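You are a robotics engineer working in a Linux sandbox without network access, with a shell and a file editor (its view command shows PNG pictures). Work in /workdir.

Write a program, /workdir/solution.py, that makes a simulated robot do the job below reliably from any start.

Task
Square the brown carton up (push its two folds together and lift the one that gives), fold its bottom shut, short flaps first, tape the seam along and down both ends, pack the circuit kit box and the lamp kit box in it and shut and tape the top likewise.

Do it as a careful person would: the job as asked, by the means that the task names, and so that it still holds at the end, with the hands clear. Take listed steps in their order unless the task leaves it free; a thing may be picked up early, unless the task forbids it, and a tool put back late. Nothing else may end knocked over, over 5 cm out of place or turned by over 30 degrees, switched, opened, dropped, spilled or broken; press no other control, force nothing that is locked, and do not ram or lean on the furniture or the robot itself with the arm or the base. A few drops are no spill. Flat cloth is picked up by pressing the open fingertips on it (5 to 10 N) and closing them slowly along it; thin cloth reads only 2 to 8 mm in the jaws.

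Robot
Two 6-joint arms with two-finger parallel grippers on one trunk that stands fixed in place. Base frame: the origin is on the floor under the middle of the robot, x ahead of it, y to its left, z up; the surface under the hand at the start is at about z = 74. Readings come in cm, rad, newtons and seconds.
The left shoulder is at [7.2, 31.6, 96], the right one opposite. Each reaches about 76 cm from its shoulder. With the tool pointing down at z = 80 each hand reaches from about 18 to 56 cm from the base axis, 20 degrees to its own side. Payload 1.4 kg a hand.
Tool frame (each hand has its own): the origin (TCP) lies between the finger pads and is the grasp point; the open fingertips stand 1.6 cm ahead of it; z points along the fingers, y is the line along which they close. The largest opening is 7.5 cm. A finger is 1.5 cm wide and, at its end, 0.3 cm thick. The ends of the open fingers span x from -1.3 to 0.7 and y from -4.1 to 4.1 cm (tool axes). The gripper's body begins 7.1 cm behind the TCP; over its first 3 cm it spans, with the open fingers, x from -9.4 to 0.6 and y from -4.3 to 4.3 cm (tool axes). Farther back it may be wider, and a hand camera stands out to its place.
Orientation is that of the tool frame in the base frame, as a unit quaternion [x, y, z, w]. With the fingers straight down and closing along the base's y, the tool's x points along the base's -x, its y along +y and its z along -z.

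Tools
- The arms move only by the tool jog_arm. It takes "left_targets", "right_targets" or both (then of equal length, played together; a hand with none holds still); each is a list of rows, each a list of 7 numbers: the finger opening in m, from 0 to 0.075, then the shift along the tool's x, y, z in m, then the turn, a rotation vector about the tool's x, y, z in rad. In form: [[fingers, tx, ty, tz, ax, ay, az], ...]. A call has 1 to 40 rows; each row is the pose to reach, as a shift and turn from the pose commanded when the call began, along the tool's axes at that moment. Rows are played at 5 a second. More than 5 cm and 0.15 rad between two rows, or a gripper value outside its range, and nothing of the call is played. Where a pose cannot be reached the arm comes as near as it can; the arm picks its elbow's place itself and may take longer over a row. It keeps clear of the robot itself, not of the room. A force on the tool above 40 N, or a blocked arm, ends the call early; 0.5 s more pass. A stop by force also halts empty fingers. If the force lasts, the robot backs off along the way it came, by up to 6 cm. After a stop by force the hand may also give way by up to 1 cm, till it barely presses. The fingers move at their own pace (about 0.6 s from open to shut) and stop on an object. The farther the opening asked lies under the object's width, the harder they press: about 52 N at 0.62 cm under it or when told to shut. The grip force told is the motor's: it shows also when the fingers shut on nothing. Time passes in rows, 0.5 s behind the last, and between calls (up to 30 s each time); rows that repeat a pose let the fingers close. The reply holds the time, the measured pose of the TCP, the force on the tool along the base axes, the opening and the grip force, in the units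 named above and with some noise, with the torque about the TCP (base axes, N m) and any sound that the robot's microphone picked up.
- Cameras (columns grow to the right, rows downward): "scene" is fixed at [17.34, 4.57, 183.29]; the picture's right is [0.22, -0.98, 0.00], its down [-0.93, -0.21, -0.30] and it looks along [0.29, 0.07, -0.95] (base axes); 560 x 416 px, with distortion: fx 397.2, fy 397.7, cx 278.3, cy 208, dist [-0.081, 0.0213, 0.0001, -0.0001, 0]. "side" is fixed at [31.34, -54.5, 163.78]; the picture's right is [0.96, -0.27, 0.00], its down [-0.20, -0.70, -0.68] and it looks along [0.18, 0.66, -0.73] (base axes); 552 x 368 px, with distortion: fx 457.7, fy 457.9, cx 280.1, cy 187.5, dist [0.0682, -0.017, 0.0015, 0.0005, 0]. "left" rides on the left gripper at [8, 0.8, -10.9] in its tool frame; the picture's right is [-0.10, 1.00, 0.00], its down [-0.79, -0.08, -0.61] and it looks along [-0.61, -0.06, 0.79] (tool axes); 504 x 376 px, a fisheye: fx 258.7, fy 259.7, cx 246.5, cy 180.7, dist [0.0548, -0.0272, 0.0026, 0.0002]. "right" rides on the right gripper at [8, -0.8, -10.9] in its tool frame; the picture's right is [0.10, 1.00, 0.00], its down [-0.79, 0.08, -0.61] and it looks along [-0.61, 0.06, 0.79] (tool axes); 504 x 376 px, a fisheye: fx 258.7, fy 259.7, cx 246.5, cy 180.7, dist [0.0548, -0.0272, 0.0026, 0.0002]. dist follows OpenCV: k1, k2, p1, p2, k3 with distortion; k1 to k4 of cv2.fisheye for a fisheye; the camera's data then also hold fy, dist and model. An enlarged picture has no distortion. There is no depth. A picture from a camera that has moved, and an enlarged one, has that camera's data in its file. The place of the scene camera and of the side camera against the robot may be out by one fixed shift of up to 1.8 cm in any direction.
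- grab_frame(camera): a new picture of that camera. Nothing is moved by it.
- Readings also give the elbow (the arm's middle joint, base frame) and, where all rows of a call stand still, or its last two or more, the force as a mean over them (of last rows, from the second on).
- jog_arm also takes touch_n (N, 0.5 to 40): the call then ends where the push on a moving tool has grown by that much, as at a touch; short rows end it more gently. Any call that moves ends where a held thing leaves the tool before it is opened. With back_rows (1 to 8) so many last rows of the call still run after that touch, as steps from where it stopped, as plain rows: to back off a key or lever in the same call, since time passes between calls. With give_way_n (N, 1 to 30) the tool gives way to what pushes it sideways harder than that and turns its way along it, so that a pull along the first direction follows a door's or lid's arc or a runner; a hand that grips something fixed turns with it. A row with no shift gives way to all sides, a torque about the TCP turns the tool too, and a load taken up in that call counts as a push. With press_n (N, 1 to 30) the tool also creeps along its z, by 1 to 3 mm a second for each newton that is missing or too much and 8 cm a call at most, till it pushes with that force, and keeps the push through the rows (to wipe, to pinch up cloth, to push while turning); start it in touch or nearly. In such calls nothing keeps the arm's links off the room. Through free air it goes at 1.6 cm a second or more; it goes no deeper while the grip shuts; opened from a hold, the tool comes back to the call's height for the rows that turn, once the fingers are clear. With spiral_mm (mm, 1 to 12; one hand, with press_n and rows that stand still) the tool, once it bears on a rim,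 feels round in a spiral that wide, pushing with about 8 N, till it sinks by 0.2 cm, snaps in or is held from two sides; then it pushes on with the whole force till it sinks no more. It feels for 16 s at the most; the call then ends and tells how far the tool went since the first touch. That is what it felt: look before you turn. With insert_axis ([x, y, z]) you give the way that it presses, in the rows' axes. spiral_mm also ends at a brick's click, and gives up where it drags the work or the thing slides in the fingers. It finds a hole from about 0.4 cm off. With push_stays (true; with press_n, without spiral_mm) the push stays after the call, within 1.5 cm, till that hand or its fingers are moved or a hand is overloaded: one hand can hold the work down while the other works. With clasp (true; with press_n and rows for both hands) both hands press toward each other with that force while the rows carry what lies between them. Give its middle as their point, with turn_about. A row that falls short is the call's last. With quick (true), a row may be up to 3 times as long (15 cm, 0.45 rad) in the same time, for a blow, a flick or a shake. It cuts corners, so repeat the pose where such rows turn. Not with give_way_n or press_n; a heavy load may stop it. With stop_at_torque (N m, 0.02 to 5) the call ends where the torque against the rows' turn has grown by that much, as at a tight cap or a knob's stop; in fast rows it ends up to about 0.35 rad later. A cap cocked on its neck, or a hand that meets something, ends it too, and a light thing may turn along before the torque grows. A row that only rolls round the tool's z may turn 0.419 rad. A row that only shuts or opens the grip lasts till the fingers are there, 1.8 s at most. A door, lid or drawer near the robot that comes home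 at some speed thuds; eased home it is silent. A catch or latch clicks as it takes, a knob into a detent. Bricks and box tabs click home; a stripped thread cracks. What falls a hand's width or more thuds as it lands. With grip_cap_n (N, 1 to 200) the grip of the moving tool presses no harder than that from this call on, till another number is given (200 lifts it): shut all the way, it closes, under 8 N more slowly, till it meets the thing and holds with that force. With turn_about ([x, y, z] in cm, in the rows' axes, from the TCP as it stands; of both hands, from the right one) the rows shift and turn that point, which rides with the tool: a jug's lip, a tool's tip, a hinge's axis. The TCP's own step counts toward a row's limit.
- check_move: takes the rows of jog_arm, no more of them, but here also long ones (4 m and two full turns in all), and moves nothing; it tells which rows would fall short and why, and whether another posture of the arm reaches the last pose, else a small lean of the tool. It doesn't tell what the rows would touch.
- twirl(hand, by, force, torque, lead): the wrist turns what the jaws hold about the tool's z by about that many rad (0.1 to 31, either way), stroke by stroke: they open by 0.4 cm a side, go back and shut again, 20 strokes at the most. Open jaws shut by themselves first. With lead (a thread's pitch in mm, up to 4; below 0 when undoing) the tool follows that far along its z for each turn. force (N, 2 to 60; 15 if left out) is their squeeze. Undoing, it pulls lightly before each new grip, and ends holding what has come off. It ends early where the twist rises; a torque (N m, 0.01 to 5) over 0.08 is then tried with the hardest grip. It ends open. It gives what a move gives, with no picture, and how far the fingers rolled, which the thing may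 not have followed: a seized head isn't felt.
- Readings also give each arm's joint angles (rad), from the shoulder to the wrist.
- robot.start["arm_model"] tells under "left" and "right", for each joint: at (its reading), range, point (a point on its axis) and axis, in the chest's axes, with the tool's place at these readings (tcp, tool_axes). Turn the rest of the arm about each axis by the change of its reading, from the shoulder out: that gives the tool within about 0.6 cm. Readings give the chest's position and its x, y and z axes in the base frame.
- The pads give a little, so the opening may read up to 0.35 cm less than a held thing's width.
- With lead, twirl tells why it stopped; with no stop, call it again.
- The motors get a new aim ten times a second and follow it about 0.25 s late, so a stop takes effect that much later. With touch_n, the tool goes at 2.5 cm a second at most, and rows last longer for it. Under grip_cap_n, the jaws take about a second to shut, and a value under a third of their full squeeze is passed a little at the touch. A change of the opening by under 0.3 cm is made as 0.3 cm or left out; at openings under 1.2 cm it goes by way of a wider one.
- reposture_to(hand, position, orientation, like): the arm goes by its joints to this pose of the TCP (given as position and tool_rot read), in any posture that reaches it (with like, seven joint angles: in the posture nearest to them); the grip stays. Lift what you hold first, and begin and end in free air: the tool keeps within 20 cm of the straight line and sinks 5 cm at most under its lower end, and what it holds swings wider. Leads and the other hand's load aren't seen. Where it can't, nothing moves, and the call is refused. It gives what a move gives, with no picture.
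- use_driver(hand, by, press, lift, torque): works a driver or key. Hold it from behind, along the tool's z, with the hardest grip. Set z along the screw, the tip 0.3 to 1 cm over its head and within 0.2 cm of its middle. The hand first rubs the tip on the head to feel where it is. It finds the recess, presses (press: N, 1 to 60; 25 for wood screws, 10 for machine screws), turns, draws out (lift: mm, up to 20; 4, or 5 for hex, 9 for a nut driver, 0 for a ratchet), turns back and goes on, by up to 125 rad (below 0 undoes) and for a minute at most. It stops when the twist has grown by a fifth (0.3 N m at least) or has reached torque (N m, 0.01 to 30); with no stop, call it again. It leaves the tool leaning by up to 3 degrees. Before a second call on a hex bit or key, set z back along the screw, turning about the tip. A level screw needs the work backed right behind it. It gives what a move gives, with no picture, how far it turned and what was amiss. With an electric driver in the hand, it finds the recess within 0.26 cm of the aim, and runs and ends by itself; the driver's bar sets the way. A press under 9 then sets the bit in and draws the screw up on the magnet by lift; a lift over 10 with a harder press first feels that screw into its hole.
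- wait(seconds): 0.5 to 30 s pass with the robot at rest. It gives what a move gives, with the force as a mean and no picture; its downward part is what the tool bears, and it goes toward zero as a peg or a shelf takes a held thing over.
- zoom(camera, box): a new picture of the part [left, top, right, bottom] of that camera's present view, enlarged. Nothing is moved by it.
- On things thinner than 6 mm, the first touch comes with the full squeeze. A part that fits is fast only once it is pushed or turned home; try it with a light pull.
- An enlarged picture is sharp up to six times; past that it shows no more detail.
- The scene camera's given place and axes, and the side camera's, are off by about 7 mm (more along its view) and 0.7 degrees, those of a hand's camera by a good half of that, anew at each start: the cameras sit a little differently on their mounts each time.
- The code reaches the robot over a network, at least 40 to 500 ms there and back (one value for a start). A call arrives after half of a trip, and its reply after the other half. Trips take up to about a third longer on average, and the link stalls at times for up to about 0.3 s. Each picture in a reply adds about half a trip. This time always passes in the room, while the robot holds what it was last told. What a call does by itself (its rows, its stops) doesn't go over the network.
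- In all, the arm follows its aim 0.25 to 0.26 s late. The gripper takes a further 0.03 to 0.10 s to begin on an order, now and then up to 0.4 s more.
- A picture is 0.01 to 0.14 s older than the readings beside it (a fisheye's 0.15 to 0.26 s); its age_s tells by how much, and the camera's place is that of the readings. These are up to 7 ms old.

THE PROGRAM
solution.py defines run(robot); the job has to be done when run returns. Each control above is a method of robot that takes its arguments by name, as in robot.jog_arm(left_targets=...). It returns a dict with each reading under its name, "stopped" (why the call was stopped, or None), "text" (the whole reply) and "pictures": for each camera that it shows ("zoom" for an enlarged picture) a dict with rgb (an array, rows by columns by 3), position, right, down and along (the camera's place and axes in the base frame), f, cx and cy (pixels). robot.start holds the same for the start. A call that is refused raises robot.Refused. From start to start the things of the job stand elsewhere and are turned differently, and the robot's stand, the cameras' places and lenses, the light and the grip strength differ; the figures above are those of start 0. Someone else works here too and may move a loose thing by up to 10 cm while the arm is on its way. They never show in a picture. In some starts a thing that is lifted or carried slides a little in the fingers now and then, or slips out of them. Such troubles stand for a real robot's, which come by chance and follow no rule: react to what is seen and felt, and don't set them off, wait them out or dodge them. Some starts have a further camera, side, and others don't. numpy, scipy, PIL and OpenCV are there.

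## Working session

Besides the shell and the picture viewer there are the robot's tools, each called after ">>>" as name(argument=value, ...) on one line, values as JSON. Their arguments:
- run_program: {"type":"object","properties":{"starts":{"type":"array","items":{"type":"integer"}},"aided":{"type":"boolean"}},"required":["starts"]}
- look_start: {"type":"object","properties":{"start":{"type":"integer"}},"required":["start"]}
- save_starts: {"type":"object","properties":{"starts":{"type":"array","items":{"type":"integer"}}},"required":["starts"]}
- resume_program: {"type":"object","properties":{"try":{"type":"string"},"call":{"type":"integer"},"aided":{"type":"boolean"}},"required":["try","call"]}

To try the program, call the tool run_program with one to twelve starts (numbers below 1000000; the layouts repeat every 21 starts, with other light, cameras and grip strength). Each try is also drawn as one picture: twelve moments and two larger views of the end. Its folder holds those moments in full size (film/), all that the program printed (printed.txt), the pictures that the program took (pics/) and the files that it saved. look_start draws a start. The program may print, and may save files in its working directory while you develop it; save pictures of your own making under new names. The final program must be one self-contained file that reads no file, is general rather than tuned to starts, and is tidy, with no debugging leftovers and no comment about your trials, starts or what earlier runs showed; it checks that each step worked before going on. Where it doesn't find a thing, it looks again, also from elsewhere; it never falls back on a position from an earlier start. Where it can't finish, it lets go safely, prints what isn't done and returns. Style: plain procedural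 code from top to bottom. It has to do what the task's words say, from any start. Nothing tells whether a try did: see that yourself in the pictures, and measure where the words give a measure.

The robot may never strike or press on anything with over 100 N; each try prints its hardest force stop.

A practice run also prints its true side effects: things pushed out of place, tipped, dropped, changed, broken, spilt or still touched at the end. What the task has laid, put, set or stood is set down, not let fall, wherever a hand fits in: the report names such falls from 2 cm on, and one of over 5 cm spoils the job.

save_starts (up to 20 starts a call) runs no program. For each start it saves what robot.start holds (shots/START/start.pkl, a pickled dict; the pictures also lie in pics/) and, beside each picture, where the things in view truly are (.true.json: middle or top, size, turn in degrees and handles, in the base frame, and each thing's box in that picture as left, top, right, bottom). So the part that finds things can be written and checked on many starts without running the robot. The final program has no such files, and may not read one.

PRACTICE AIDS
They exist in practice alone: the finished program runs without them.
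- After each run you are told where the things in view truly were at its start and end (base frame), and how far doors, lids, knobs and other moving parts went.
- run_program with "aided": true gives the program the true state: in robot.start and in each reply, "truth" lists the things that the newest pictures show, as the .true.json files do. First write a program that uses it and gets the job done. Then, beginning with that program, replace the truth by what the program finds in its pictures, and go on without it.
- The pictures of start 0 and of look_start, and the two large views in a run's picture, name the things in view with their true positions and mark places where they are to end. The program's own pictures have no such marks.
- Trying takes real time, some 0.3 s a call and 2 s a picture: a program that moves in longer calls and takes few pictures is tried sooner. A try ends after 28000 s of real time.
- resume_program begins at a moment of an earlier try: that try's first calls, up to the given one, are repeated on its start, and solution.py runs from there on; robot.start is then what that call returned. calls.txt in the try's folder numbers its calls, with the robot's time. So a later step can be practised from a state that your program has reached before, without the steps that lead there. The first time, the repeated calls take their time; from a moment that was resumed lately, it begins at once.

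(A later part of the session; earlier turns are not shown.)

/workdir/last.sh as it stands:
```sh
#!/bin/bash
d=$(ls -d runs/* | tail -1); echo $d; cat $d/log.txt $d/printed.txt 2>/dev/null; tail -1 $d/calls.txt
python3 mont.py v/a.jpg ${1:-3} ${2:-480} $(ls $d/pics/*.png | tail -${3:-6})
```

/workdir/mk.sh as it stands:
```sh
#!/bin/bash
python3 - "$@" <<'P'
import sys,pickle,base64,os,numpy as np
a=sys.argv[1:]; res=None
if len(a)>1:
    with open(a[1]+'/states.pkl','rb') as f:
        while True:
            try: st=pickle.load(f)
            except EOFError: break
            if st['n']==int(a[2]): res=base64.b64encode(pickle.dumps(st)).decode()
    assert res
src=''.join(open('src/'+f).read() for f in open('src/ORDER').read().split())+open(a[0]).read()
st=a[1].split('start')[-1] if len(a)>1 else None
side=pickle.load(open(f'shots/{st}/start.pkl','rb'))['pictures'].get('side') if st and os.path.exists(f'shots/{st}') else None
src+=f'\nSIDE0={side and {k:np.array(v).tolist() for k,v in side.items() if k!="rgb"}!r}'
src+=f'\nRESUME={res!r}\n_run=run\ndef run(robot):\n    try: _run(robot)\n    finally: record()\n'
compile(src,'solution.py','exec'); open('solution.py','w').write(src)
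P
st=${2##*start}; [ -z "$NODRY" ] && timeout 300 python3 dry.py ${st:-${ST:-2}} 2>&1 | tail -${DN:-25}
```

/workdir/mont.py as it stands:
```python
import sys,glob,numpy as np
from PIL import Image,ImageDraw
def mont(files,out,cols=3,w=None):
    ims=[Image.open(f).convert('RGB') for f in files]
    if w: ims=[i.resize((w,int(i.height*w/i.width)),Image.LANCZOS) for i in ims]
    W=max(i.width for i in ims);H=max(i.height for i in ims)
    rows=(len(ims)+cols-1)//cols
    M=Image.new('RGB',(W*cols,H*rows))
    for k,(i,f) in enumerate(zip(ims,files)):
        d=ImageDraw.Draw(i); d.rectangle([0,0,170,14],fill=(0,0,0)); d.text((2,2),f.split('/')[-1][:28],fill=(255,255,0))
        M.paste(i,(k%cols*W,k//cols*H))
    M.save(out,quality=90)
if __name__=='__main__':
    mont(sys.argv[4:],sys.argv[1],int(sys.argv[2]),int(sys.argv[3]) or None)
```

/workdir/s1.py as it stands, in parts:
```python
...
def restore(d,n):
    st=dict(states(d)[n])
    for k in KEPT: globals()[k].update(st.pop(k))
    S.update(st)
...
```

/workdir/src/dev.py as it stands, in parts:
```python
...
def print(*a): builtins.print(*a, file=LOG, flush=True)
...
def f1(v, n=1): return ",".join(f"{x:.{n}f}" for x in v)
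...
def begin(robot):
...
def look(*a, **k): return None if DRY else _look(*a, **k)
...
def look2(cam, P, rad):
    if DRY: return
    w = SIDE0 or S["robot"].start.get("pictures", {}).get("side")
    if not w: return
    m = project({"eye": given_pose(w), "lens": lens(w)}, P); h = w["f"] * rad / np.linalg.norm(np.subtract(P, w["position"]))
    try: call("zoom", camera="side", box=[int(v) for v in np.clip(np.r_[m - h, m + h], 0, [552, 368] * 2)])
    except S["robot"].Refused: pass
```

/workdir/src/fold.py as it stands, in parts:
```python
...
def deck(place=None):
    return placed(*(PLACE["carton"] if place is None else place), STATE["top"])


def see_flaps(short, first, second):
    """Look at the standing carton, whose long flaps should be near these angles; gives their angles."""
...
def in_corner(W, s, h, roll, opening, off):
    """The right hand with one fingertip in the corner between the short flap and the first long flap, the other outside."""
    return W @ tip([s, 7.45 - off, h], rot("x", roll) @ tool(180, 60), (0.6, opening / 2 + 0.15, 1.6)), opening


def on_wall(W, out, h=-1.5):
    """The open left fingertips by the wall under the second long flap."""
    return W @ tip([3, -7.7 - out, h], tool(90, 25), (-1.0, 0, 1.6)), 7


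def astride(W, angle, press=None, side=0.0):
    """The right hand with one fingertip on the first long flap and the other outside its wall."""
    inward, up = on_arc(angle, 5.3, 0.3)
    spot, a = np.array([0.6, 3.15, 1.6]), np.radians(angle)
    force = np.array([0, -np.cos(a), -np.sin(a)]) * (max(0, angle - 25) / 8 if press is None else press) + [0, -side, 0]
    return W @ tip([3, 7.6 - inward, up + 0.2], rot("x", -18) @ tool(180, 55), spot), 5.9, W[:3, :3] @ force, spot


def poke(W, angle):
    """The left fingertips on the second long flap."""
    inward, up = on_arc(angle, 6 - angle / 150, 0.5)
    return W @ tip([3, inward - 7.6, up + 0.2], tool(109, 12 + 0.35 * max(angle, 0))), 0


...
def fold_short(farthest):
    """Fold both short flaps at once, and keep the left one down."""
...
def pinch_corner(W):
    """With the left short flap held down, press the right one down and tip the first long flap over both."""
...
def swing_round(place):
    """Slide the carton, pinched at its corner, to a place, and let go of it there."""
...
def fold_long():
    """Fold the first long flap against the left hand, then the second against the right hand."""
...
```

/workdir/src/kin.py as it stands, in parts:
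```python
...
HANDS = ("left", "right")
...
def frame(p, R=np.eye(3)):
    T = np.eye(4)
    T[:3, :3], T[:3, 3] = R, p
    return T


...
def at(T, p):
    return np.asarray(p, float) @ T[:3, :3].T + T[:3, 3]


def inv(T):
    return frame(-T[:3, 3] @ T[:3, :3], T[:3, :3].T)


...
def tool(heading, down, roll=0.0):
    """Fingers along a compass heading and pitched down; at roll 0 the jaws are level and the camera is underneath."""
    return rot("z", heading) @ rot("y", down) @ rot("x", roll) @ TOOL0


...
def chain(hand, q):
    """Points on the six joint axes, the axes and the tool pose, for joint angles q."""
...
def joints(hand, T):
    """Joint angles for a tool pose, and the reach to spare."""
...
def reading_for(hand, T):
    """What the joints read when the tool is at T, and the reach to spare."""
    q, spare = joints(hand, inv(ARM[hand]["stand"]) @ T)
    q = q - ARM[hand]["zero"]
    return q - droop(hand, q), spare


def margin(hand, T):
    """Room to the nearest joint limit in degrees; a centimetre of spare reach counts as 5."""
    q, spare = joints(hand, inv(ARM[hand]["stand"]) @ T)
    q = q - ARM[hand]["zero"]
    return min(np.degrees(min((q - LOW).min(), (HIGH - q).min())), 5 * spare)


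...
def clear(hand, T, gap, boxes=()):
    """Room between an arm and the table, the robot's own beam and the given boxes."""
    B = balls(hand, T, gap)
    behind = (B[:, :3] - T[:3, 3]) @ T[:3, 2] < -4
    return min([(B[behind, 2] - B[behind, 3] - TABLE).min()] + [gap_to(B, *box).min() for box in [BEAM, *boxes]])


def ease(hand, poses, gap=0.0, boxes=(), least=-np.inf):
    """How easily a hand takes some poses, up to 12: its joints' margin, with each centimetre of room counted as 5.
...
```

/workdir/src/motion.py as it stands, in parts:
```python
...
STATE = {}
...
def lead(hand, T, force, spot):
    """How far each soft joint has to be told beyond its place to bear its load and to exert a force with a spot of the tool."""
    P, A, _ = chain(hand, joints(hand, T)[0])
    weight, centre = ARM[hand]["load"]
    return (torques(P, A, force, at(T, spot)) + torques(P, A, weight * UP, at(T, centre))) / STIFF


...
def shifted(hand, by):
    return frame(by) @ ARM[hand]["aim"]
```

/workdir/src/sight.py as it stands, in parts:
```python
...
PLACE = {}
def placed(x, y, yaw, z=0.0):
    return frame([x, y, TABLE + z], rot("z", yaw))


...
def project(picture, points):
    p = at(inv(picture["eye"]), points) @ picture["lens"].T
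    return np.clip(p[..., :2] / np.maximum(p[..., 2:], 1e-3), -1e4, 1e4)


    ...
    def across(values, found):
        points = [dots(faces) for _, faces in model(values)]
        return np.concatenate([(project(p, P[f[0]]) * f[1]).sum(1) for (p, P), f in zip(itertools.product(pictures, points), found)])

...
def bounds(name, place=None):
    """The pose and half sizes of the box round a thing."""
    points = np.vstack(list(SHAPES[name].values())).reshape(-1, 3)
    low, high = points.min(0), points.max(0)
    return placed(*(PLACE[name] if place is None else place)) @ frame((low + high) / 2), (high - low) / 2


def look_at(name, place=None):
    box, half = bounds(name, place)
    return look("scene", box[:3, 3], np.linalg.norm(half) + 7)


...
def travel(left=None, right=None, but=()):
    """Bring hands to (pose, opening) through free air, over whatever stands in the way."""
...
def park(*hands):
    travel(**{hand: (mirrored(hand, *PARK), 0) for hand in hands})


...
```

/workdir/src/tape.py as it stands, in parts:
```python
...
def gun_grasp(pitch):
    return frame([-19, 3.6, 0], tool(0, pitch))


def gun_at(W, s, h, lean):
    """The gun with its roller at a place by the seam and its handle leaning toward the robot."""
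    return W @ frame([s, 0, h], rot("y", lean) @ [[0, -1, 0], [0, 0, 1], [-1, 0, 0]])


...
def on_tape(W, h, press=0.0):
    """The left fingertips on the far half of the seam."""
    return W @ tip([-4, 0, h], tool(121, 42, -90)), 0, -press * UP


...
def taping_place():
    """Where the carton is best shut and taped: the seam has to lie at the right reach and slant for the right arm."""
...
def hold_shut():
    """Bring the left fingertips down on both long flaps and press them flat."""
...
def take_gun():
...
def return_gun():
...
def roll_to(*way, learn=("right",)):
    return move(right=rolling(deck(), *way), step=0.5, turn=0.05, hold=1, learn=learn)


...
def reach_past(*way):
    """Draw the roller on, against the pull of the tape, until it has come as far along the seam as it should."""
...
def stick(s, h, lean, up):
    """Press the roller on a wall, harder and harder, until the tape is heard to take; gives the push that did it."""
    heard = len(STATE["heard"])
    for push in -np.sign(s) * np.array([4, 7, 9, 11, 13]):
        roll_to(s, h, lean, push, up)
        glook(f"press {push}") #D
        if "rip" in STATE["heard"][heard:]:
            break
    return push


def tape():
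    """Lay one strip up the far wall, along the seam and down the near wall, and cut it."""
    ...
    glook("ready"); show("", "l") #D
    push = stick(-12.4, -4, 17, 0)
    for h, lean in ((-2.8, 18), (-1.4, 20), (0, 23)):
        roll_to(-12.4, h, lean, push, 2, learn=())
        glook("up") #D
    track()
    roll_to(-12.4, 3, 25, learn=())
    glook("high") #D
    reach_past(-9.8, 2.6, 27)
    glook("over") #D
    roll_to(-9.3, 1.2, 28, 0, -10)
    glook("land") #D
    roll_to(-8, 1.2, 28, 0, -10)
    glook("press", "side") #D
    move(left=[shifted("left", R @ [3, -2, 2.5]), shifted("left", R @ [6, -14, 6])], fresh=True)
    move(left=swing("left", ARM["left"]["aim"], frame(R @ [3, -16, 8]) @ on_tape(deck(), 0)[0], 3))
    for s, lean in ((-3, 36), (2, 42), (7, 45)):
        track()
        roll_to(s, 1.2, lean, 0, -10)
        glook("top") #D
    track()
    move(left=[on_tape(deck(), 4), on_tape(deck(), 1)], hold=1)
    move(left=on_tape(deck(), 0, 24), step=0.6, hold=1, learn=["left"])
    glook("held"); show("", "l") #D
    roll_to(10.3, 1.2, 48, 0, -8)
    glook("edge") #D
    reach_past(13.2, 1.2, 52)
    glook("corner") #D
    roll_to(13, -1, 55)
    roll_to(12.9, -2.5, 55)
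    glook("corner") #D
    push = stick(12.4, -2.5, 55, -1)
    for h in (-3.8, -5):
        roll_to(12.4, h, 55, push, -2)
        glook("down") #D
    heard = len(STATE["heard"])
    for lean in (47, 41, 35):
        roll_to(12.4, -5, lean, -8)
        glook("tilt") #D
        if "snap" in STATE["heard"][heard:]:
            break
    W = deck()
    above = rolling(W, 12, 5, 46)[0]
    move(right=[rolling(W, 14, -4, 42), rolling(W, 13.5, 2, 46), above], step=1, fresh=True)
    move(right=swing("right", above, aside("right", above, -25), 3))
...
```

View /workdir/v/a.jpg

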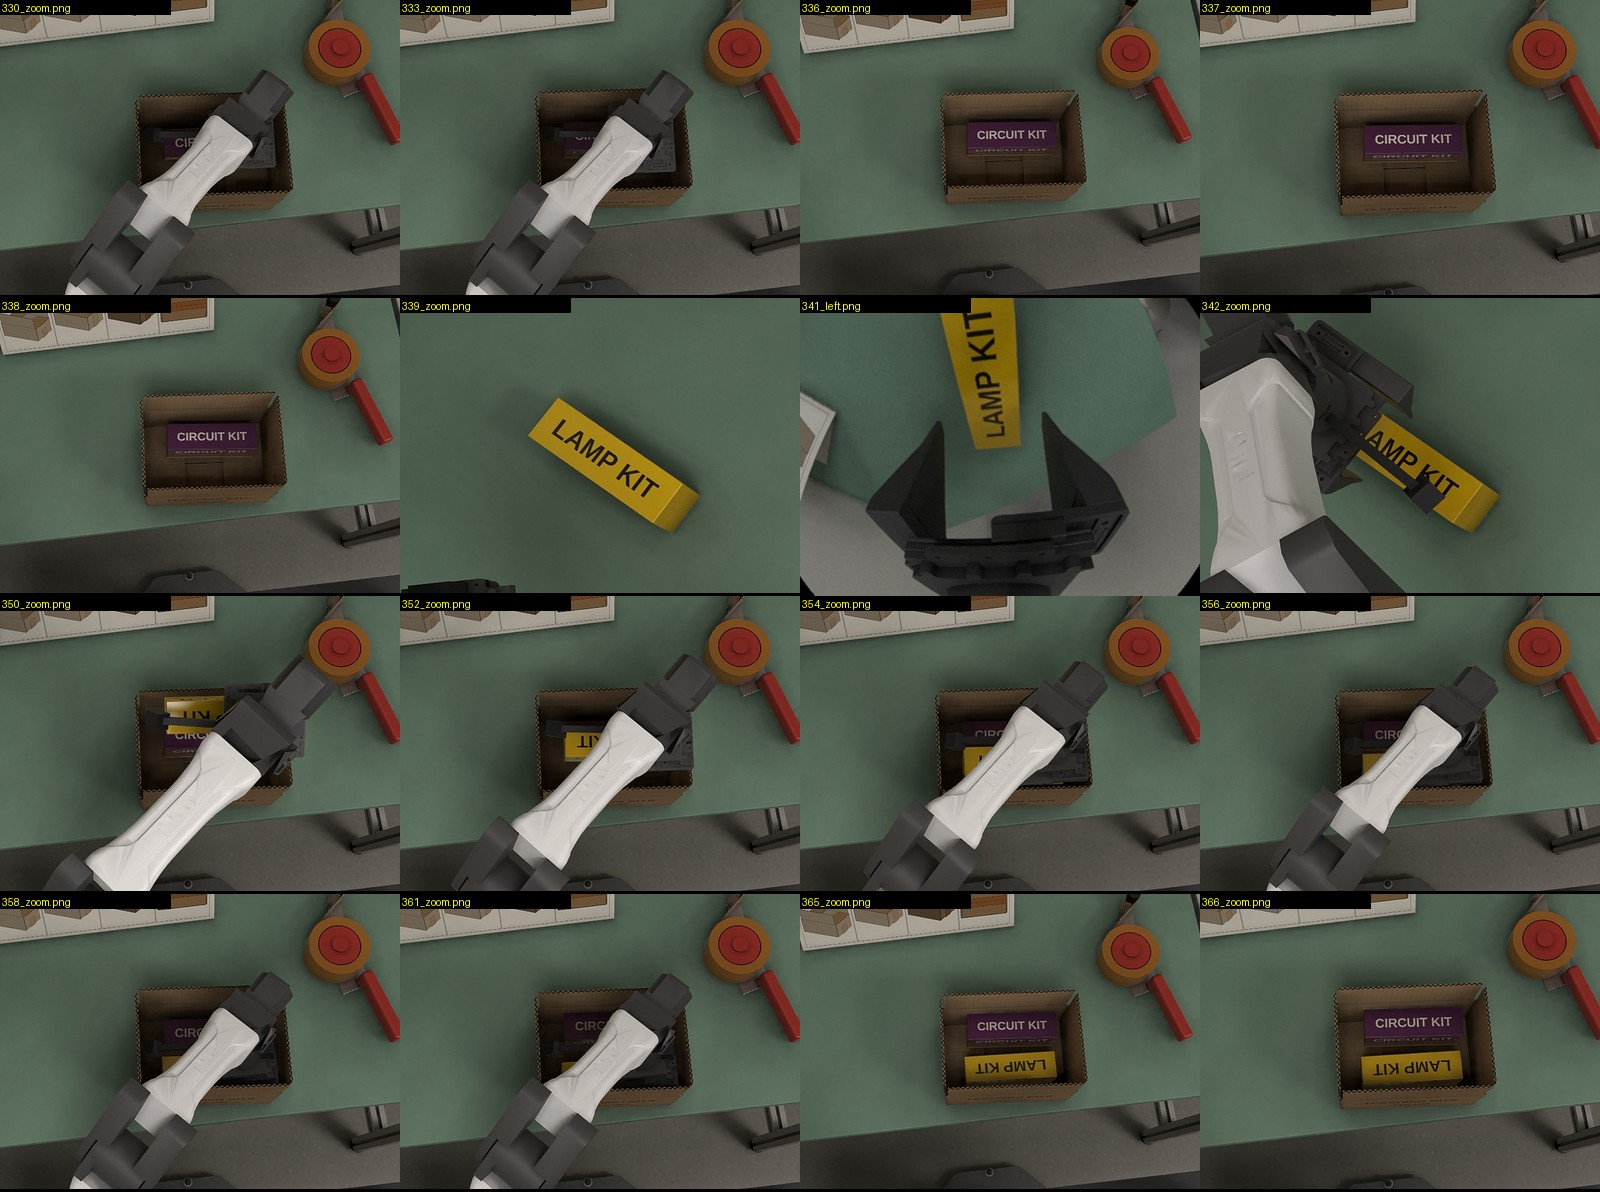

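```bash
cd /workdir
cat > e52.py <<'P'
def run(robot):
    begin(robot)
    fold_short(112); pinch_corner(deck())
    swing_round(taping_place()+[0,0,-2]); see_flaps(70,27,0)
    fold_long(); see_flaps(70,46,46)
    hold_shut(); see_flaps(90,90,90); take_gun(); tape(); return_gun(); park(*HANDS); see_flaps(90,90,90); look2("side",deck()[:3,3],16)
P
time ./mk.sh e52.py runs/079_start2 316
```

```text
tape at 39.9,-8.8,-160.0,36.0 margin 3.3
gun pitch 36 margin 3.0
!! [364] left margin 36.2 clear -1.6 [-72.   8. 120.  40.  52. -64.]
dry ok, calls to 396
real	0m3.404s
user	0m3.560s
sys	0m0.128s
```

```bash
cd /workdir && cat > t2.py <<'P'
exec(open('/workdir/s1.py').read())
restore('runs/079_start2',316)
def detail(x,y,yaw,pitch):
    W=deck((x,y,yaw)); grasp=gun_grasp(pitch); out=[]
    for s, h, lean, push in ((-13.4, -4.2, 17, 0), (13.4, 1.5, 52, 0), (12.5, -5, 55, -12), (-12.5, -4.2, 17, 12), (12.5, -5, 41, -8)):
        T = gun_at(W, s, h, lean) @ grasp
        sent = chain("right", reading_for("right", T)[0] + lead("right", T, push * W[:3, 0], inv(grasp)[:3, 3]))[2]
        print('  ',s,h,lean,round(margin('right',T)),round(margin('right',sent)),round(clear('right',sent,2.2),1),np.degrees(joints('right',T)[0]).round())
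    print('  pick',[round(margin("right", placed(*PLACE[GUN], z) @ grasp)) for z in (2.9, 10)],round(clear("right", placed(*PLACE[GUN], 2.9) @ grasp,5),1))
    print('  left',[(round(margin('left',T)),round(clear('left',T,3),1)) for T in [on_wall(W, 0)[0], poke(W, -25)[0], poke(W, 88)[0], across(W, 7, 7)[0], across(W, 0, 5)[0], on_tape(W, 4)[0],on_tape(W, 0)[0]]])
    print('  right',[(round(margin('right',T)),round(clear('right',T,3),1)) for T in [in_corner(W, 6, 0, 54, 0, 0.3)[0], astride(W, 0)[0], astride(W, 90)[0]]])
for o in ((39.9,-8.8,-160,36),(43,-9,-166,42),(44,-12,-170,45)):
    print(o); detail(*o)
print(PLACE)
P
python3 t2.py
```

```text
(39.9, -8.8, -160, 36)
   -13.4 -4.2 17 15 14 23.1 [14. 45. 52. 70. 38. 83.]
   13.4 1.5 52 6 8 8.8 [-29. -50. 150.  83.  60.  22.]
   12.5 -5 55 7 6 3.1 [-30. -47. 167.  64.  62.  19.]
   -12.5 -4.2 17 18 1 23.6 [14. 42. 57. 68. 38. 83.]
   12.5 -5 41 18 18 6.1 [ -7. -44. 155.  50.  50.  58.]
  pick [45, 46] 0.9
  left [(30, np.float64(4.3)), (15, np.float64(6.2)), (59, np.float64(8.9)), (38, np.float64(4.1)), (38, np.float64(3.2)), (29, np.float64(13.8)), (29, np.float64(12.3))]
  right [(29, np.float64(4.1)), (51, np.float64(11.4)), (41, np.float64(8.4))]
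(43, -9, -166, 42)
   -13.4 -4.2 17 9 10 21.9 [11. 52. 43. 71. 43. 86.]
   13.4 1.5 52 18 17 7.9 [ -8. -60. 156.  52.  57.  65.]
   12.5 -5 55 -1 -1 3.2 [ -8. -63. 174.  33.  58.  66.]
   -12.5 -4.2 17 13 2 22.5 [11. 49. 49. 68. 43. 85.]
   12.5 -5 41 15 15 7.4 [  1. -41. 158.  33.  50.  74.]
  pick [49, 52] 2.4
  left [(41, np.float64(4.3)), (23, np.float64(7.8)), (65, np.float64(12.2)), (44, np.float64(6.8)), (44, np.float64(6.2)), (35, np.float64(16.4)), (35, np.float64(12.4))]
  right [(28, np.float64(6.4)), (53, np.float64(12.6)), (45, np.float64(10.2))]
(44, -12, -170, 45)
   -13.4 -4.2 17 11 12 22.2 [ 6. 52. 45. 70. 46. 84.]
   13.4 1.5 52 18 17 7.6 [-16. -55. 155.  57.  62.  55.]
   12.5 -5 55 0 0 2.9 [-17. -54. 172.  35.  63.  55.]
   -12.5 -4.2 17 15 3 22.7 [ 6. 48. 51. 67. 46. 84.]
   12.5 -5 41 15 15 7.4 [ -7. -37. 158.  35.  54.  69.]
  pick [52, 55] 3.2
  left [(45, np.float64(4.3)), (31, np.float64(8.6)), (70, np.float64(12.2)), (36, np.float64(7.8)), (46, np.float64(7.2)), (37, np.float64(16.4)), (37, np.float64(12.4))]
  right [(28, np.float64(7.0)), (52, np.float64(12.4)), (44, np.float64(10.4))]
{'carton': array([ 41.36,  -1.81, -94.45]), 'tape gun': array([ 70.43, -31.43,  15.71])}
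```

```bash
cd /workdir && python3 - <<'P'
s=open('src/tape.py').read()
s=s.replace("((-13.4, -4.2, 17, 0), (13.4, 1.5, 52, 0), (12.5, -5, 55, -12), (-12.5, -4.2, 17, 12), (12.5, -5, 41, -8))","((-13.4, -4.2, 17, 0), (13.4, 1.5, 52, 0), (12.5, -5, 50, -10), (-12.5, -4.2, 17, 11), (12.5, -2.5, 54, -10))")
s=s.replace("""    roll_to(13, -1, 55)
    roll_to(12.9, -2.5, 55)""","""    roll_to(13, -1, 54)
    roll_to(12.9, -2.5, 54)""").replace("stick(12.4, -2.5, 55, -1)","stick(12.4, -2.5, 54, -1)")
s=s.replace("""    for h in (-3.8, -5):
        roll_to(12.4, h, 55, push, -2)""","""    for h, lean in ((-3.8, 53), (-5, 50)):
        roll_to(12.4, h, lean, push, -2)""").replace("for lean in (47, 41, 35):","for lean in (45, 40, 35, 30):")
s=s.replace("""shifted("left", R @ [3, -2, 2.5]), shifted("left", R @ [6, -14, 6])]""","""shifted("left", R @ [2, -2, 3]), shifted("left", R @ [3, -14, 8])]""")
open('src/tape.py','w').write(s)
P
./mk.sh e52.py runs/079_start2 316
```

```text
tape at 43.1,-10.3,-168.0,54.0 margin 6.6
gun pitch 60 margin 4.5
!! [381] right margin 3.7 clear 2.4 [ -5. -36. 171.  21.  70.  59.]
!! [382] right margin 3.9 clear 2.3 [ -4. -34. 170.  20.  69.  60.]
dry ok, calls to 397
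```

>>> resume_program(try="079_start2", call=316, aided=true)

```text
start 2: the program ran to its end; ended at 711 s after 129 calls; force stops 0; side effects: none; picture: runs/080_start2/film.png
truly, at the start (base frame, cm): brown carton middle [48.0, 4.7, 74.2], turned -104.0 degrees; circuit kit box middle [49.1, 32.3, 77.2], turned 18.0 degrees; brown carton inside top [43.6, 5.8, 81.8], turned -104.0 degrees; lamp kit box middle [45.8, 46.6, 77.2], turned -130.0 degrees; red tape gun middle [54.0, -29.7, 76.9], turned 16.0 degrees; brown carton right bottom flap middle [35.2, -11.1, 74.4], turned to -0.0 degrees (shut 90.0, open 0.0); brown carton right wall middle [43.4, -13.2, 74.4], turned to 2.0 degrees (shut 90.0, open 0.0); brown carton back bottom flap middle [35.7, -7.6, 75.1], turned to 0.0 degrees (shut 90.0, open 0.0); brown carton back wall middle [44.3, -9.8, 75.1], turned to 178.0 degrees (shut 90.0, open 0.0); brown carton back top flap middle [52.9, -12.0, 75.1], turned to 0.0 degrees (shut 90.0, open 0.0); scrap tray middle [56.5, -63.0, 75.5], turned -90.0 degrees
truly, at the end (base frame, cm): brown carton middle [39.8, -3.1, 79.2], turned 14.0 degrees; circuit kit box middle [41.8, -15.8, 78.0], turned -166.0 degrees; lamp kit box middle [40.6, -8.3, 78.0], turned 16.0 degrees; brown carton left top flap middle [34.6, -12.3, 83.9], turned to 90.0 degrees (shut 90.0, open 0.0); brown carton left wall middle [30.9, -13.3, 79.2], turned to 89.3 degrees (shut 90.0, open 0.0); brown carton back wall middle [43.7, -18.0, 79.2], turned to 90.7 degrees (shut 90.0, open 0.0); brown carton back top flap middle [42.8, -14.3, 84.3], turned to 89.7 degrees (shut 90.0, open 0.0); scrap tray middle [56.5, -63.0, 75.5], turned -90.0 degrees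; red tape gun middle [54.5, -29.5, 76.9], turned 15.0 degrees
truly, parts that move: brown carton right bottom flap turns from 90 (shut) to 0 (open) degrees: -0 at the start, -0 to 90 on the way, 89.7 at the end; brown carton right wall turns from 90 (shut) to 0 (open) degrees: 2 at the start, 2 to 89.4 on the way, 89.3 at the end; brown carton back bottom flap turns from 90 (shut) to 0 (open) degrees: 0 at the start, 0 to 90 on the way, 90 at the end; brown carton back wall turns from 90 (shut) to 0 (open) degrees: 178 at the start, 90.6 to 178 on the way, 90.7 at the end; brown carton back top flap turns from 90 (shut) to 0 (open) degrees: 0 at the start, 0 to 90.3 on the way, 89.7 at the end; brown carton front bottom flap turns from 90 (shut) to 0 (open) degrees: 90.3 at the start, 90 to 90.3 on the way, 90 at the end; brown carton left bottom flap turns from 90 (shut) to 0 (open) degrees: 90 at the start, 89.7 to 90 on the way, 89.7 at the end; brown carton front top flap turns from 90 (shut) to 0 (open) degrees: 1.4 at the start, -1.1 to 90.3 on the way, 90.3 at the end
```

```bash
cd /workdir && ./last.sh 2 560 2 | cut -c1-150
```

```text
runs/080_start2
[319] short L 40.6,7.3,89.7 e-0.3,0.8,-0.3/2 F-1,6,3 g0.0 R 40.3,-10.7,89.9 e-0.5,-0.8,-0.1/2 F-4,-6,2 g0.0 
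[320]  c 41.4,-2.0,79.2 y86 t90 wall 89 - b(lrfb) 90 90 90 90 t(lrfb) 38 36 -0 0
!! [320] hands 3.2
[321] short L 40.7,4.4,86.5 e-0.0,-0.4,0.1/1 F-0,3,5 g0.0 R 40.7,-7.9,86.5 e-0.2,0.2,0.1/0 F-2,-4,5 g0.0 
[322]  c 41.4,-2.0,79.2 y86 t90 wall 89 - b(lrfb) 90 90 90 90 t(lrfb) 80 82 -0 0
!! [322] hands 3.4
[323] short L 41.2,4.2,84.8 e0.4,-0.8,0.4/2 F-2,0,5 g0.0 R 41.0,-7.7,84.7 e0.1,0.6,0.3/2 F-1,-1,6 g0.0 
[324]  c 41.4,-2.0,79.2 y86 t90 wall 89 89 b(lrfb) 90 90 90 90 t(lrfb) 98 99 -0 0
!! [324] hands 3.7
[327] down L 41.1,4.0,86.2 e0.3,-0.7,-0.0/2 F1,1,-1 g0.0 R 49.5,-8.5,87.6 e-0.0,0.2,0.1/1 F-1,-1,4 g7.5 
[328]  c 41.4,-2.0,79.2 y86 t90 wall 89 89 b(lrfb) 90 90 90 90 t(lrfb) 87 86 -0 0
[329] pinched L 41.2,3.9,86.2 e0.4,-0.8,0.0/2 F1,-1,-2 g0.0 R 47.0,-8.4,86.0 e0.2,0.1,0.0/1 F1,-2,4 g0.3 
[330]  c 41.8,-2.2,79.2 y86 t90 wall 89 - b(lrfb) 90 90 90 90 t(lrfb) 86 87 -0 47
tape at 43.1,-10.3,-168.0,54.0 margin 6.6
[335] swung R 37.8,-17.2,85.7 e-0.1,-0.1,-0.1/1 F-0,-0,0 g0.3 
[336]  c 42.6,-10.4,79.2 y10 t90 wall 89 - b(lrfb) 90 90 90 90 t(lrfb) 87 88 -0 53
flaps 42.3,-10.8,-171.4,25.6,-0.5 0.11,0.09,0.70,4.54,2.26 0.97
[338]  c 42.5,-11.0,79.2 y9 t90 wall 89 89 b(lrfb) 90 90 90 90 t(lrfb) 82 85 -0 26
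[341] start L 37.9,-1.9,82.9 e-0.0,-0.0,-0.0/0 F-4,2,3 g7.0 R 40.5,-21.1,90.7 e0.1,0.1,-0.0/1 F3,-1,1 g6.0 
[342]  c 42.5,-11.0,79.2 y9 t90 wall 89 89 b(lrfb) 90 90 90 90 t(lrfb) 82 85 -0 26
[343] A down L 38.0,-1.4,82.4 e0.1,0.4,-0.5/2 F-1,4,2 g7.0 R 40.1,-17.0,85.6 e0.3,0.1,-0.2/1 F3,0,7 g6.0 
[344]  c 43.4,-10.2,79.2 y11 t90 wall 89 89 b(lrfb) 90 90 90 90 t(lrfb) 89 89 -0 82
[347] B10 L 37.7,-3.0,91.2 e0.1,-0.1,0.3/1 F-2,4,-0 g0.0 R 40.0,-16.9,85.5 e0.2,0.2,-0.3/1 F3,-1,5 g6.0 
[349] B25 L 38.0,-3.9,90.2 e0.2,0.4,-0.5/2 F-5,8,2 g0.0 R 39.9,-17.0,85.5 e0.1,0.1,-0.3/1 F1,-2,6 g5.9 
[351] B40 L 38.1,-5.9,90.5 e0.1,-0.3,0.5/1 F0,5,5 g0.0 R 39.6,-17.4,85.1 e-0.2,-0.3,-0.7/2 F0,-2,3 g6.0 
[353] B55 L 38.5,-7.1,89.5 e0.3,-0.4,0.4/2 F-2,6,6 g0.0 R 39.6,-17.4,85.1 e-0.2,-0.4,-0.7/2 F6,0,4 g6.0 
[355] B70 L 38.4,-7.7,88.3 e0.1,-0.2,0.3/1 F2,1,8 g0.0 R 39.7,-17.6,85.1 e-0.2,-0.5,-0.7/2 F3,1,4 g6.0 
[357] B88 L 38.3,-8.0,86.5 e-0.1,-0.1,0.0/0 F0,0,7 g0.0 R 39.7,-17.6,85.1 e-0.1,-0.6,-0.7/2 F1,1,2 g6.0 
[358]  c 43.1,-11.0,79.2 y13 t90 wall 89 89 b(lrfb) 90 90 90 90 t(lrfb) 90 90 82 90
flaps 42.9,-10.8,-166.7,52.8,48.5 0.10,0.08,0.61,3.92,5.48 0.93
[360]  c 43.1,-11.0,79.2 y13 t90 wall 89 89 b(lrfb) 90 90 90 90 t(lrfb) 87 88 42 52
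[364] held L 38.6,-11.8,85.7 e0.1,-0.2,-0.6/0 F-1,4,9 g4.8 
flaps 42.9,-10.9,-167.0,90.0,90.0 0.11,0.08,0.65,10.00,10.00 1.0
[365]  c 43.0,-11.1,79.2 y14 t90 wall 89 89 b(lrfb) 90 90 90 90 t(lrfb) 90 90 90 90
gun pitch 48 margin 6.1
  locate ['orange', 'red'] 0.06,0.10,0.35 0.64
  confirm tape gun -0.13,-0.37,-0.78
[372] gripped R 51.4,-33.0,77.0 e0.1,-0.1,0.1/0 F2,-0,4 g2.2 
[377] ready roller true -13.2,-0.3,-3.5 l17 read -13.4,-0.1,-4.0 l16 F-2,1,-2 dc-0.1,0.2 z79.2 y14 
[377]  L 38.4,-11.4,84.9 e-0.1,0.2,-1.4/1 F1,-1,24 g4.8 
[379] press 4.0 roller true -12.6,-0.1,-4.2 l18 read -12.4,-0.1,-4.5 l17 F-15,2,-3 dc-0.1,0.2 z79.2 y14 rip
[381] up roller true -12.6,0.1,-3.0 l19 read -12.4,-0.0,-3.3 l18 F-9,1,-5 dc-0.1,0.2 z79.2 y14 
[383] up roller true -12.6,0.1,-1.6 l21 read -12.5,0.1,-2.0 l20 F-14,0,-2 dc-0.1,0.2 z79.2 y14 
[385] up roller true -11.8,-0.6,0.2 l23 read -11.9,-0.4,-0.2 l23 F-10,2,-1 dc-0.1,0.2 z79.2 y14 
  track -0.1,-0.0,0.0
[388] high roller true -11.9,-0.3,2.8 l25 read -12.1,-0.1,2.4 l24 F4,-1,-8 dc-0.2,0.2 z79.2 y14 
  track 0.0,-0.0,0.0
[391] over roller true -9.2,-0.0,2.7 l26 read -9.4,0.1,2.3 l26 F-7,2,-2 dc-0.2,0.2 z79.2 y14 
[393] land roller true -8.1,0.5,0.9 l26 read -8.3,0.8,0.3 l26 F-6,1,4 dc-0.2,0.2 z79.2 y14 snap, rip
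[396] press roller true -8.3,0.0,0.9 l29 read -8.6,0.4,0.3 l29 F-6,2,3 dc-0.2,0.2 z79.2 y14 
  track 0.1,0.0,0.3
[401] top roller true -3.0,-0.2,0.9 l37 read -3.0,0.2,0.4 l37 F-5,1,3 dc-0.1,0.2 z79.2 y14 rip, rip
  track -0.0,-0.0,0.0
[404] top roller true 2.1,-0.3,0.9 l42 read 1.9,-0.0,0.4 l42 F-4,0,3 dc-0.1,0.2 z79.2 y14 rip, rip, rip
  track -0.0,0.0,-0.1
[407] top roller true 6.7,-0.1,0.9 l46 read 6.7,0.3,0.5 l45 F-3,0,2 dc-0.1,0.2 z79.2 y14 rip
  track 0.0,0.0,-0.0
[411] held roller true 6.8,-0.1,0.9 l46 read 6.8,0.3,0.5 l45 F-3,0,2 dc-0.1,0.2 z79.2 y14 
[411]  L 45.2,-8.7,84.4 e-0.5,0.7,-1.4/3 F-3,7,21 g0.0 
[413] edge roller true 10.2,-0.1,1.0 l49 read 10.2,0.1,0.5 l48 F-3,-0,2 dc-0.1,0.2 z79.2 y14 rip, rip
  track 0.1,0.0,-0.0
  track 0.0,0.0,0.1
[418] corner roller true 13.6,-1.1,2.1 l53 read 13.2,-0.6,1.6 l53 F1,-2,-6 dc-0.1,0.2 z79.2 y14 
[421] corner roller true 13.2,-0.5,-1.9 l55 read 12.9,-0.0,-2.4 l54 F-0,-1,-0 dc-0.1,0.2 z79.2 y14 
[423] press -4.0 roller true 12.4,-0.7,-2.0 l55 read 12.2,0.0,-2.5 l54 F3,1,-1 dc-0.1,0.2 z79.2 y14 
[425] press -7.0 roller true 12.6,-0.5,-2.2 l54 read 12.0,0.3,-2.5 l54 F4,-3,-5 dc-0.1,0.2 z79.2 y14 rip
[427] down roller true 12.4,-0.9,-3.3 l53 read 12.1,-0.2,-3.8 l53 F6,0,-2 dc-0.1,0.2 z79.2 y14 rip
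[429] down roller true 12.5,-0.7,-4.7 l50 read 12.1,0.0,-5.0 l50 F5,1,-2 dc-0.1,0.2 z79.2 y14 rip
[431] tilt roller true 12.5,-0.8,-4.7 l45 read 11.9,-0.2,-4.9 l46 F8,-2,-6 dc-0.1,0.2 z79.2 y14 
[432] heard snap
[433] tilt roller true 12.7,-0.7,-4.6 l39 read 11.9,-0.3,-4.7 l40 F10,-2,-4 dc-0.2,0.2 z79.2 y13 snap
flaps 43.0,-10.8,-166.3,90.0,90.0 0.08,0.07,0.57,10.00,10.00 0.98
[444]  c 43.1,-11.0,79.2 y14 t90 wall - 89 b(lrfb) 90 - - - t(lrfb) 90 - - 90
445 711.1 s zoom
```

View /workdir/v/a.jpg

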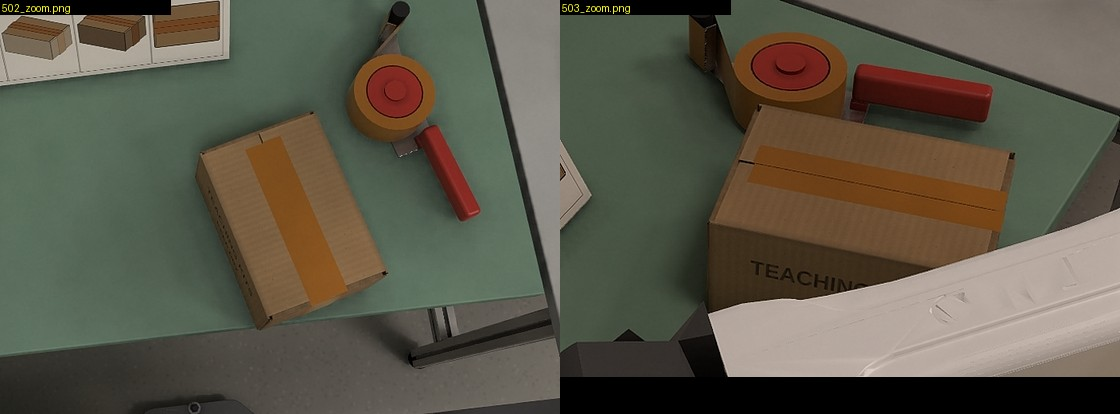

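```bash
cd /workdir
cat > t2.py <<'P'
exec(open('/workdir/s1.py').read())
restore('runs/080_start2',445)
from scipy.optimize import minimize
for top in (10.7,17.8):
  STATE['top']=top; W=deck()
  for end in (-1,1):
    for hand in HANDS:
        side=.8 if hand=='left' else -.8
        best=[]
        for s,y,h,head,down,roll in itertools.product((12,16,20,24),(-24,-18,-12,12,18,24),(0,5,10),range(60,301,20),(20,40,60,80),(-100,-60,0,60,100)):
            if (y<0)!=(hand=='left'): continue
            T=W@frame([end*s,y,h],tool(head,down,roll)); eye_=at(T,[8,side,-10.9]); ax=T[:3,:3]@[-.61,0,.79]
            d=at(W,[end*11.2,0,-3])-eye_; r=np.linalg.norm(d)
            face=-(d/r)@W[:3,0]*end; off=np.degrees(np.arccos(d@ax/r))
            if face<.45 or off>32 or (T[:3,:3].T@d)[0]/r>-.35: continue
            e=ease(hand,[T],0,[bounds('carton')],8)
            if e>8: best.append((round(face-off/100-r/100,2),round(face,2),round(off),round(r),s,y,h,head,down,roll))
        print(top,end,hand,sorted(best)[::-1][:3])
P
python3 t2.py
```

```text
10.7 -1 left [(np.float64(0.14), np.float64(0.59), 14, 31, 24, -12, 0, 100, 40, 60), (np.float64(0.13), np.float64(0.5), 8, 29, 20, -12, 0, 100, 40, 60), (np.float64(0.12), np.float64(0.59), 17, 31, 24, -12, 0, 100, 20, 60)]
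10.7 -1 right []
10.7 1 left [(np.float64(0.21), np.float64(0.68), 17, 30, 20, -12, 5, 120, 40, -60), (np.float64(0.2), np.float64(0.64), 14, 30, 20, -12, 5, 180, 40, 60), (np.float64(0.2), np.float64(0.64), 9, 35, 24, -12, 10, 100, 20, -100)]
10.7 1 right [(np.float64(0.31), np.float64(0.77), 14, 32, 24, 12, 5, 240, 20, 100), (np.float64(0.3), np.float64(0.74), 12, 33, 24, 12, 5, 240, 40, 60), (np.float64(0.28), np.float64(0.79), 19, 32, 24, 12, 5, 160, 40, -60)]
17.8 -1 left [(np.float64(0.14), np.float64(0.59), 14, 31, 24, -12, 0, 100, 40, 60), (np.float64(0.13), np.float64(0.5), 8, 29, 20, -12, 0, 100, 40, 60), (np.float64(0.12), np.float64(0.59), 17, 31, 24, -12, 0, 100, 20, 60)]
17.8 -1 right []
17.8 1 left [(np.float64(0.31), np.float64(0.68), 4, 33, 24, -12, 5, 100, 20, -100), (np.float64(0.3), np.float64(0.74), 12, 33, 24, -12, 5, 120, 40, -60), (np.float64(0.28), np.float64(0.74), 14, 32, 24, -12, 5, 160, 60, 0)]
17.8 1 right [(np.float64(0.36), np.float64(0.75), 7, 31, 24, 12, 0, 180, 40, -60), (np.float64(0.35), np.float64(0.83), 18, 30, 24, 12, 0, 160, 40, -60), (np.float64(0.34), np.float64(0.81), 16, 31, 24, 12, 0, 240, 20, 100)]
```

```bash
cd /workdir && python3 - <<'P'
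s=open('t2.py').read()
s=s.replace("if face<.45 or off>32 or (T[:3,:3].T@d)[0]/r>-.35: continue","u=T[:3,:3].T@d/r\n            if face<.45 or off>42 or u[0]<-.42 or abs(u[1])>.5: continue").replace("(12,16,20,24),(-24,-18,-12,12,18,24)","(8,12,16,20,24),(-18,-12,-6,6,12,18)")
s=s.replace("print(top,end,hand,sorted(best)[::-1][:3])","print(top,end,hand,[f1(b,1) for b in sorted(best)[::-1][:2]])")
open('t2.py','w').write(s)
P
python3 t2.py
```

```text
10.7 -1 left ['0.1,0.6,23.0,23.0,16.0,-6.0,5.0,80.0,20.0,60.0', '0.1,0.7,31.0,28.0,20.0,-6.0,10.0,80.0,20.0,60.0']
10.7 -1 right []
10.7 1 left ['0.4,0.8,17.0,26.0,20.0,-6.0,5.0,140.0,40.0,-60.0', '0.3,0.8,22.0,23.0,16.0,-6.0,5.0,140.0,40.0,-60.0']
10.7 1 right ['0.4,0.8,17.0,26.0,20.0,6.0,5.0,220.0,40.0,60.0', '0.4,0.8,16.0,21.0,16.0,6.0,0.0,240.0,40.0,100.0']
17.8 -1 left ['0.2,0.5,16.0,19.0,12.0,-6.0,0.0,80.0,20.0,60.0', '0.1,0.6,23.0,23.0,16.0,-6.0,5.0,80.0,20.0,60.0']
17.8 -1 right []
17.8 1 left ['0.5,0.9,18.0,21.0,16.0,-6.0,0.0,140.0,40.0,-60.0', '0.5,0.9,35.0,11.0,8.0,-6.0,0.0,160.0,20.0,-60.0']
17.8 1 right ['0.6,1.0,29.0,8.0,8.0,6.0,0.0,140.0,20.0,0.0', '0.5,0.9,32.0,14.0,12.0,6.0,0.0,160.0,40.0,0.0']
```

```bash
cd /workdir && python3 - <<'P'
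s=open('src/tape.py').read()
s=s.replace('''        if "rip" in STATE["heard"][heard:]:
            break
    return push
''','''        if "rip" in STATE["heard"][heard:]:
            break
    return np.sign(push) * np.clip(abs(push) + 2, 10, 13)
''')
s=s.replace("reach_past(-9.8, 2.6, 27)","reach_past(-10.2, 2.6, 27)").replace("roll_to(-9.3, 1.2, 28, 0, -10)","roll_to(-9.8, 1.2, 28, 0, -10, learn=())")
s+='''

def see_ends():
    """Pictures of both end walls from the left hand."""
    W, pictures = deck(), []
    for view in (frame([-16, -7, 5], tool(80, 20, 60)), frame([16, -7, 4], tool(140, 40, -60))):
        travel(left=(W @ view, 0))
        pictures.append(look("left"))
    return pictures
'''
open('src/tape.py','w').write(s)
P
cat > e53.py <<'P'
def run(robot):
    begin(robot); see_ends()
P
./mk.sh e53.py runs/080_start2 445; sed -n 372,378p runs/080_start2/calls.txt
```

```text
dry ok, calls to 447
372 603.7 s jog_arm
373 606.4 s jog_arm
374 613.7 s jog_arm
375 615.8 s jog_arm
376 616.9 s jog_arm
377 617.0 s zoom
378 618.8 s jog_arm
```

>>> resume_program(try="080_start2", call=445, aided=true)

```text
start 2: the program ran to its end; ended at 725 s after 4 calls; force stops 0; side effects: none; picture: runs/081_start2/film.png
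truly, at the start (base frame, cm): brown carton middle [48.0, 4.7, 74.2], turned -104.0 degrees; circuit kit box middle [49.1, 32.3, 77.2], turned 18.0 degrees; brown carton inside top [43.6, 5.8, 81.8], turned -104.0 degrees; lamp kit box middle [45.8, 46.6, 77.2], turned -130.0 degrees; red tape gun middle [54.0, -29.7, 76.9], turned 16.0 degrees; brown carton right bottom flap middle [35.2, -11.1, 74.4], turned to -0.0 degrees (shut 90.0, open 0.0); brown carton right wall middle [43.4, -13.2, 74.4], turned to 2.0 degrees (shut 90.0, open 0.0); brown carton back bottom flap middle [35.7, -7.6, 75.1], turned to 0.0 degrees (shut 90.0, open 0.0); brown carton back wall middle [44.3, -9.8, 75.1], turned to 178.0 degrees (shut 90.0, open 0.0); brown carton back top flap middle [52.9, -12.0, 75.1], turned to 0.0 degrees (shut 90.0, open 0.0); scrap tray middle [56.5, -63.0, 75.5], turned -90.0 degrees
truly, at the end (base frame, cm): brown carton middle [39.8, -3.1, 79.2], turned 14.0 degrees; circuit kit box middle [41.8, -15.8, 78.0], turned -166.0 degrees; lamp kit box middle [40.6, -8.3, 78.0], turned 16.0 degrees; brown carton left top flap middle [34.6, -12.3, 83.9], turned to 90.0 degrees (shut 90.0, open 0.0); brown carton left wall middle [30.9, -13.3, 79.2], turned to 89.3 degrees (shut 90.0, open 0.0); brown carton front top flap middle [40.7, -6.8, 84.3], turned to 90.3 degrees (shut 90.0, open 0.0); brown carton back top flap middle [42.8, -14.3, 84.3], turned to 89.7 degrees (shut 90.0, open 0.0); brown carton back wall middle [43.7, -18.0, 79.2], turned to 90.7 degrees (shut 90.0, open 0.0); brown carton right top flap middle [48.9, -8.8, 83.9], turned to 90.0 degrees (shut 90.0, open 0.0); brown carton right wall middle [52.6, -7.8, 79.2], turned to 89.3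 degrees (shut 90.0, open 0.0); red tape gun middle [54.5, -29.5, 76.9], turned 15.0 degrees; scrap tray middle [56.5, -63.0, 75.5], turned -90.0 degrees
truly, parts that move: brown carton right bottom flap turns from 90 (shut) to 0 (open) degrees: -0 at the start, -0 to 89.8 on the way, 89.7 at the end; brown carton right wall turns from 90 (shut) to 0 (open) degrees: 2 at the start, 2 to 89.4 on the way, 89.3 at the end; brown carton back bottom flap turns from 90 (shut) to 0 (open) degrees: 0 at the start, 0 to 90 on the way, 90 at the end; brown carton back wall turns from 90 (shut) to 0 (open) degrees: 178 at the start, 90.6 to 178 on the way, 90.7 at the end; brown carton back top flap turns from 90 (shut) to 0 (open) degrees: 0 at the start, 0 to 90.3 on the way, 89.7 at the end; brown carton left top flap turns from 90 (shut) to 0 (open) degrees: 0 at the start, 0 to 98.7 on the way, 90 at the end; brown carton left wall turns from 90 (shut) to 0 (open) degrees: 89.4 at the start, 89.3 to 89.4 on the way, 89.3 at the end; brown carton right top flap turns from 90 (shut) to 0 (open) degrees: 0 at the start, 0 to 98.8 on the way, 90 at the end
```

```bash
cd /workdir && ./last.sh 2 700 2 | cut -c1-150
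```

```text
runs/081_start2
449 724.5 s grab_frame
```

View /workdir/v/a.jpg

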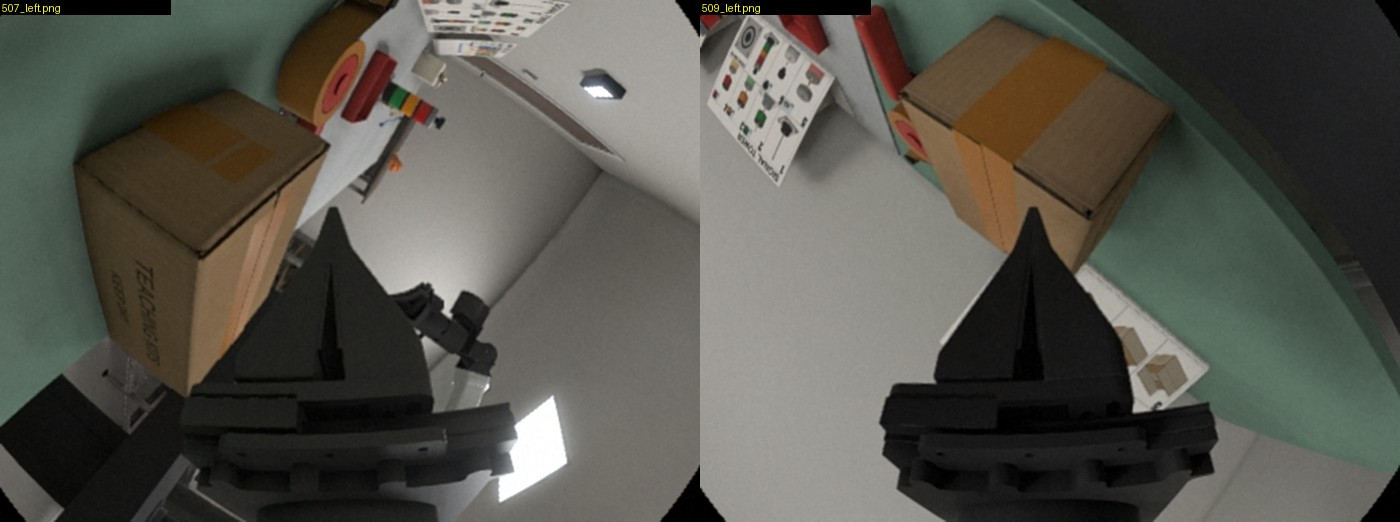

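```bash
cd /workdir && python3 - <<'P'
s=open('src/tape.py').read()
a=s.index("def see_ends")
s=s[:a]+'''def tape_seen(picture, line):
    """For each point of a line in the seam's plane, whether it is more orange there than the card to either side."""
    def blue(offsets):
        points = at(deck(), [[(s, y, h) for y in offsets] for s, h in line])
        return cv2.remap(picture["chroma"][..., 1], project(picture, points).astype(np.float32), None, cv2.INTER_LINEAR)

    more = np.median(blue([-6, -5, -4.5, 4.5, 5, 6]), axis=1)[:, None] - blue([-0.9, -0.7, -0.5, 0.5, 0.7, 0.9])
    more = np.median(more.reshape(-1, 2, 3), axis=2).min(1)
    print("  tape", f1(more, 2)) #D
    return more > 0.12


def well_taped():
    """Look at the seam, and with the left hand at both end walls; tell whether the tape runs all along and down them."""
    park(*HANDS)
    see_flaps(90, 90, 90)
    seen = [tape_seen(look_at("carton"), [(s, 0) for s in np.linspace(-10, 10, 11)])]
    for end, view in ((-1, frame([-16, -7, 5], tool(80, 20, 60))), (1, frame([16, -7, 4], tool(140, 40, -60)))):
        travel(left=(deck() @ view, 0))
        seen.append(tape_seen(look("left"), [(11.2 * end, h) for h in (-1, -1.7, -2.4, -3.1, -3.8)]))
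    park("left")
    return all(np.mean(part) > 0.79 for part in seen)
'''
open('src/tape.py','w').write(s)
s=open('src/dev.py').read()
s+='''_tape_seen = None
'''
P
sed -i 's/^def tape_seen(picture, line):/&/; s/^    def blue(offsets):/    if DRY: return [1] #D\n&/' src/tape.py
cat > e53.py <<'P'
def run(robot):
    begin(robot); tape(); return_gun(); print(well_taped())
P
./mk.sh e53.py runs/080_start2 373
```

```text
dry ok, calls to 423
```

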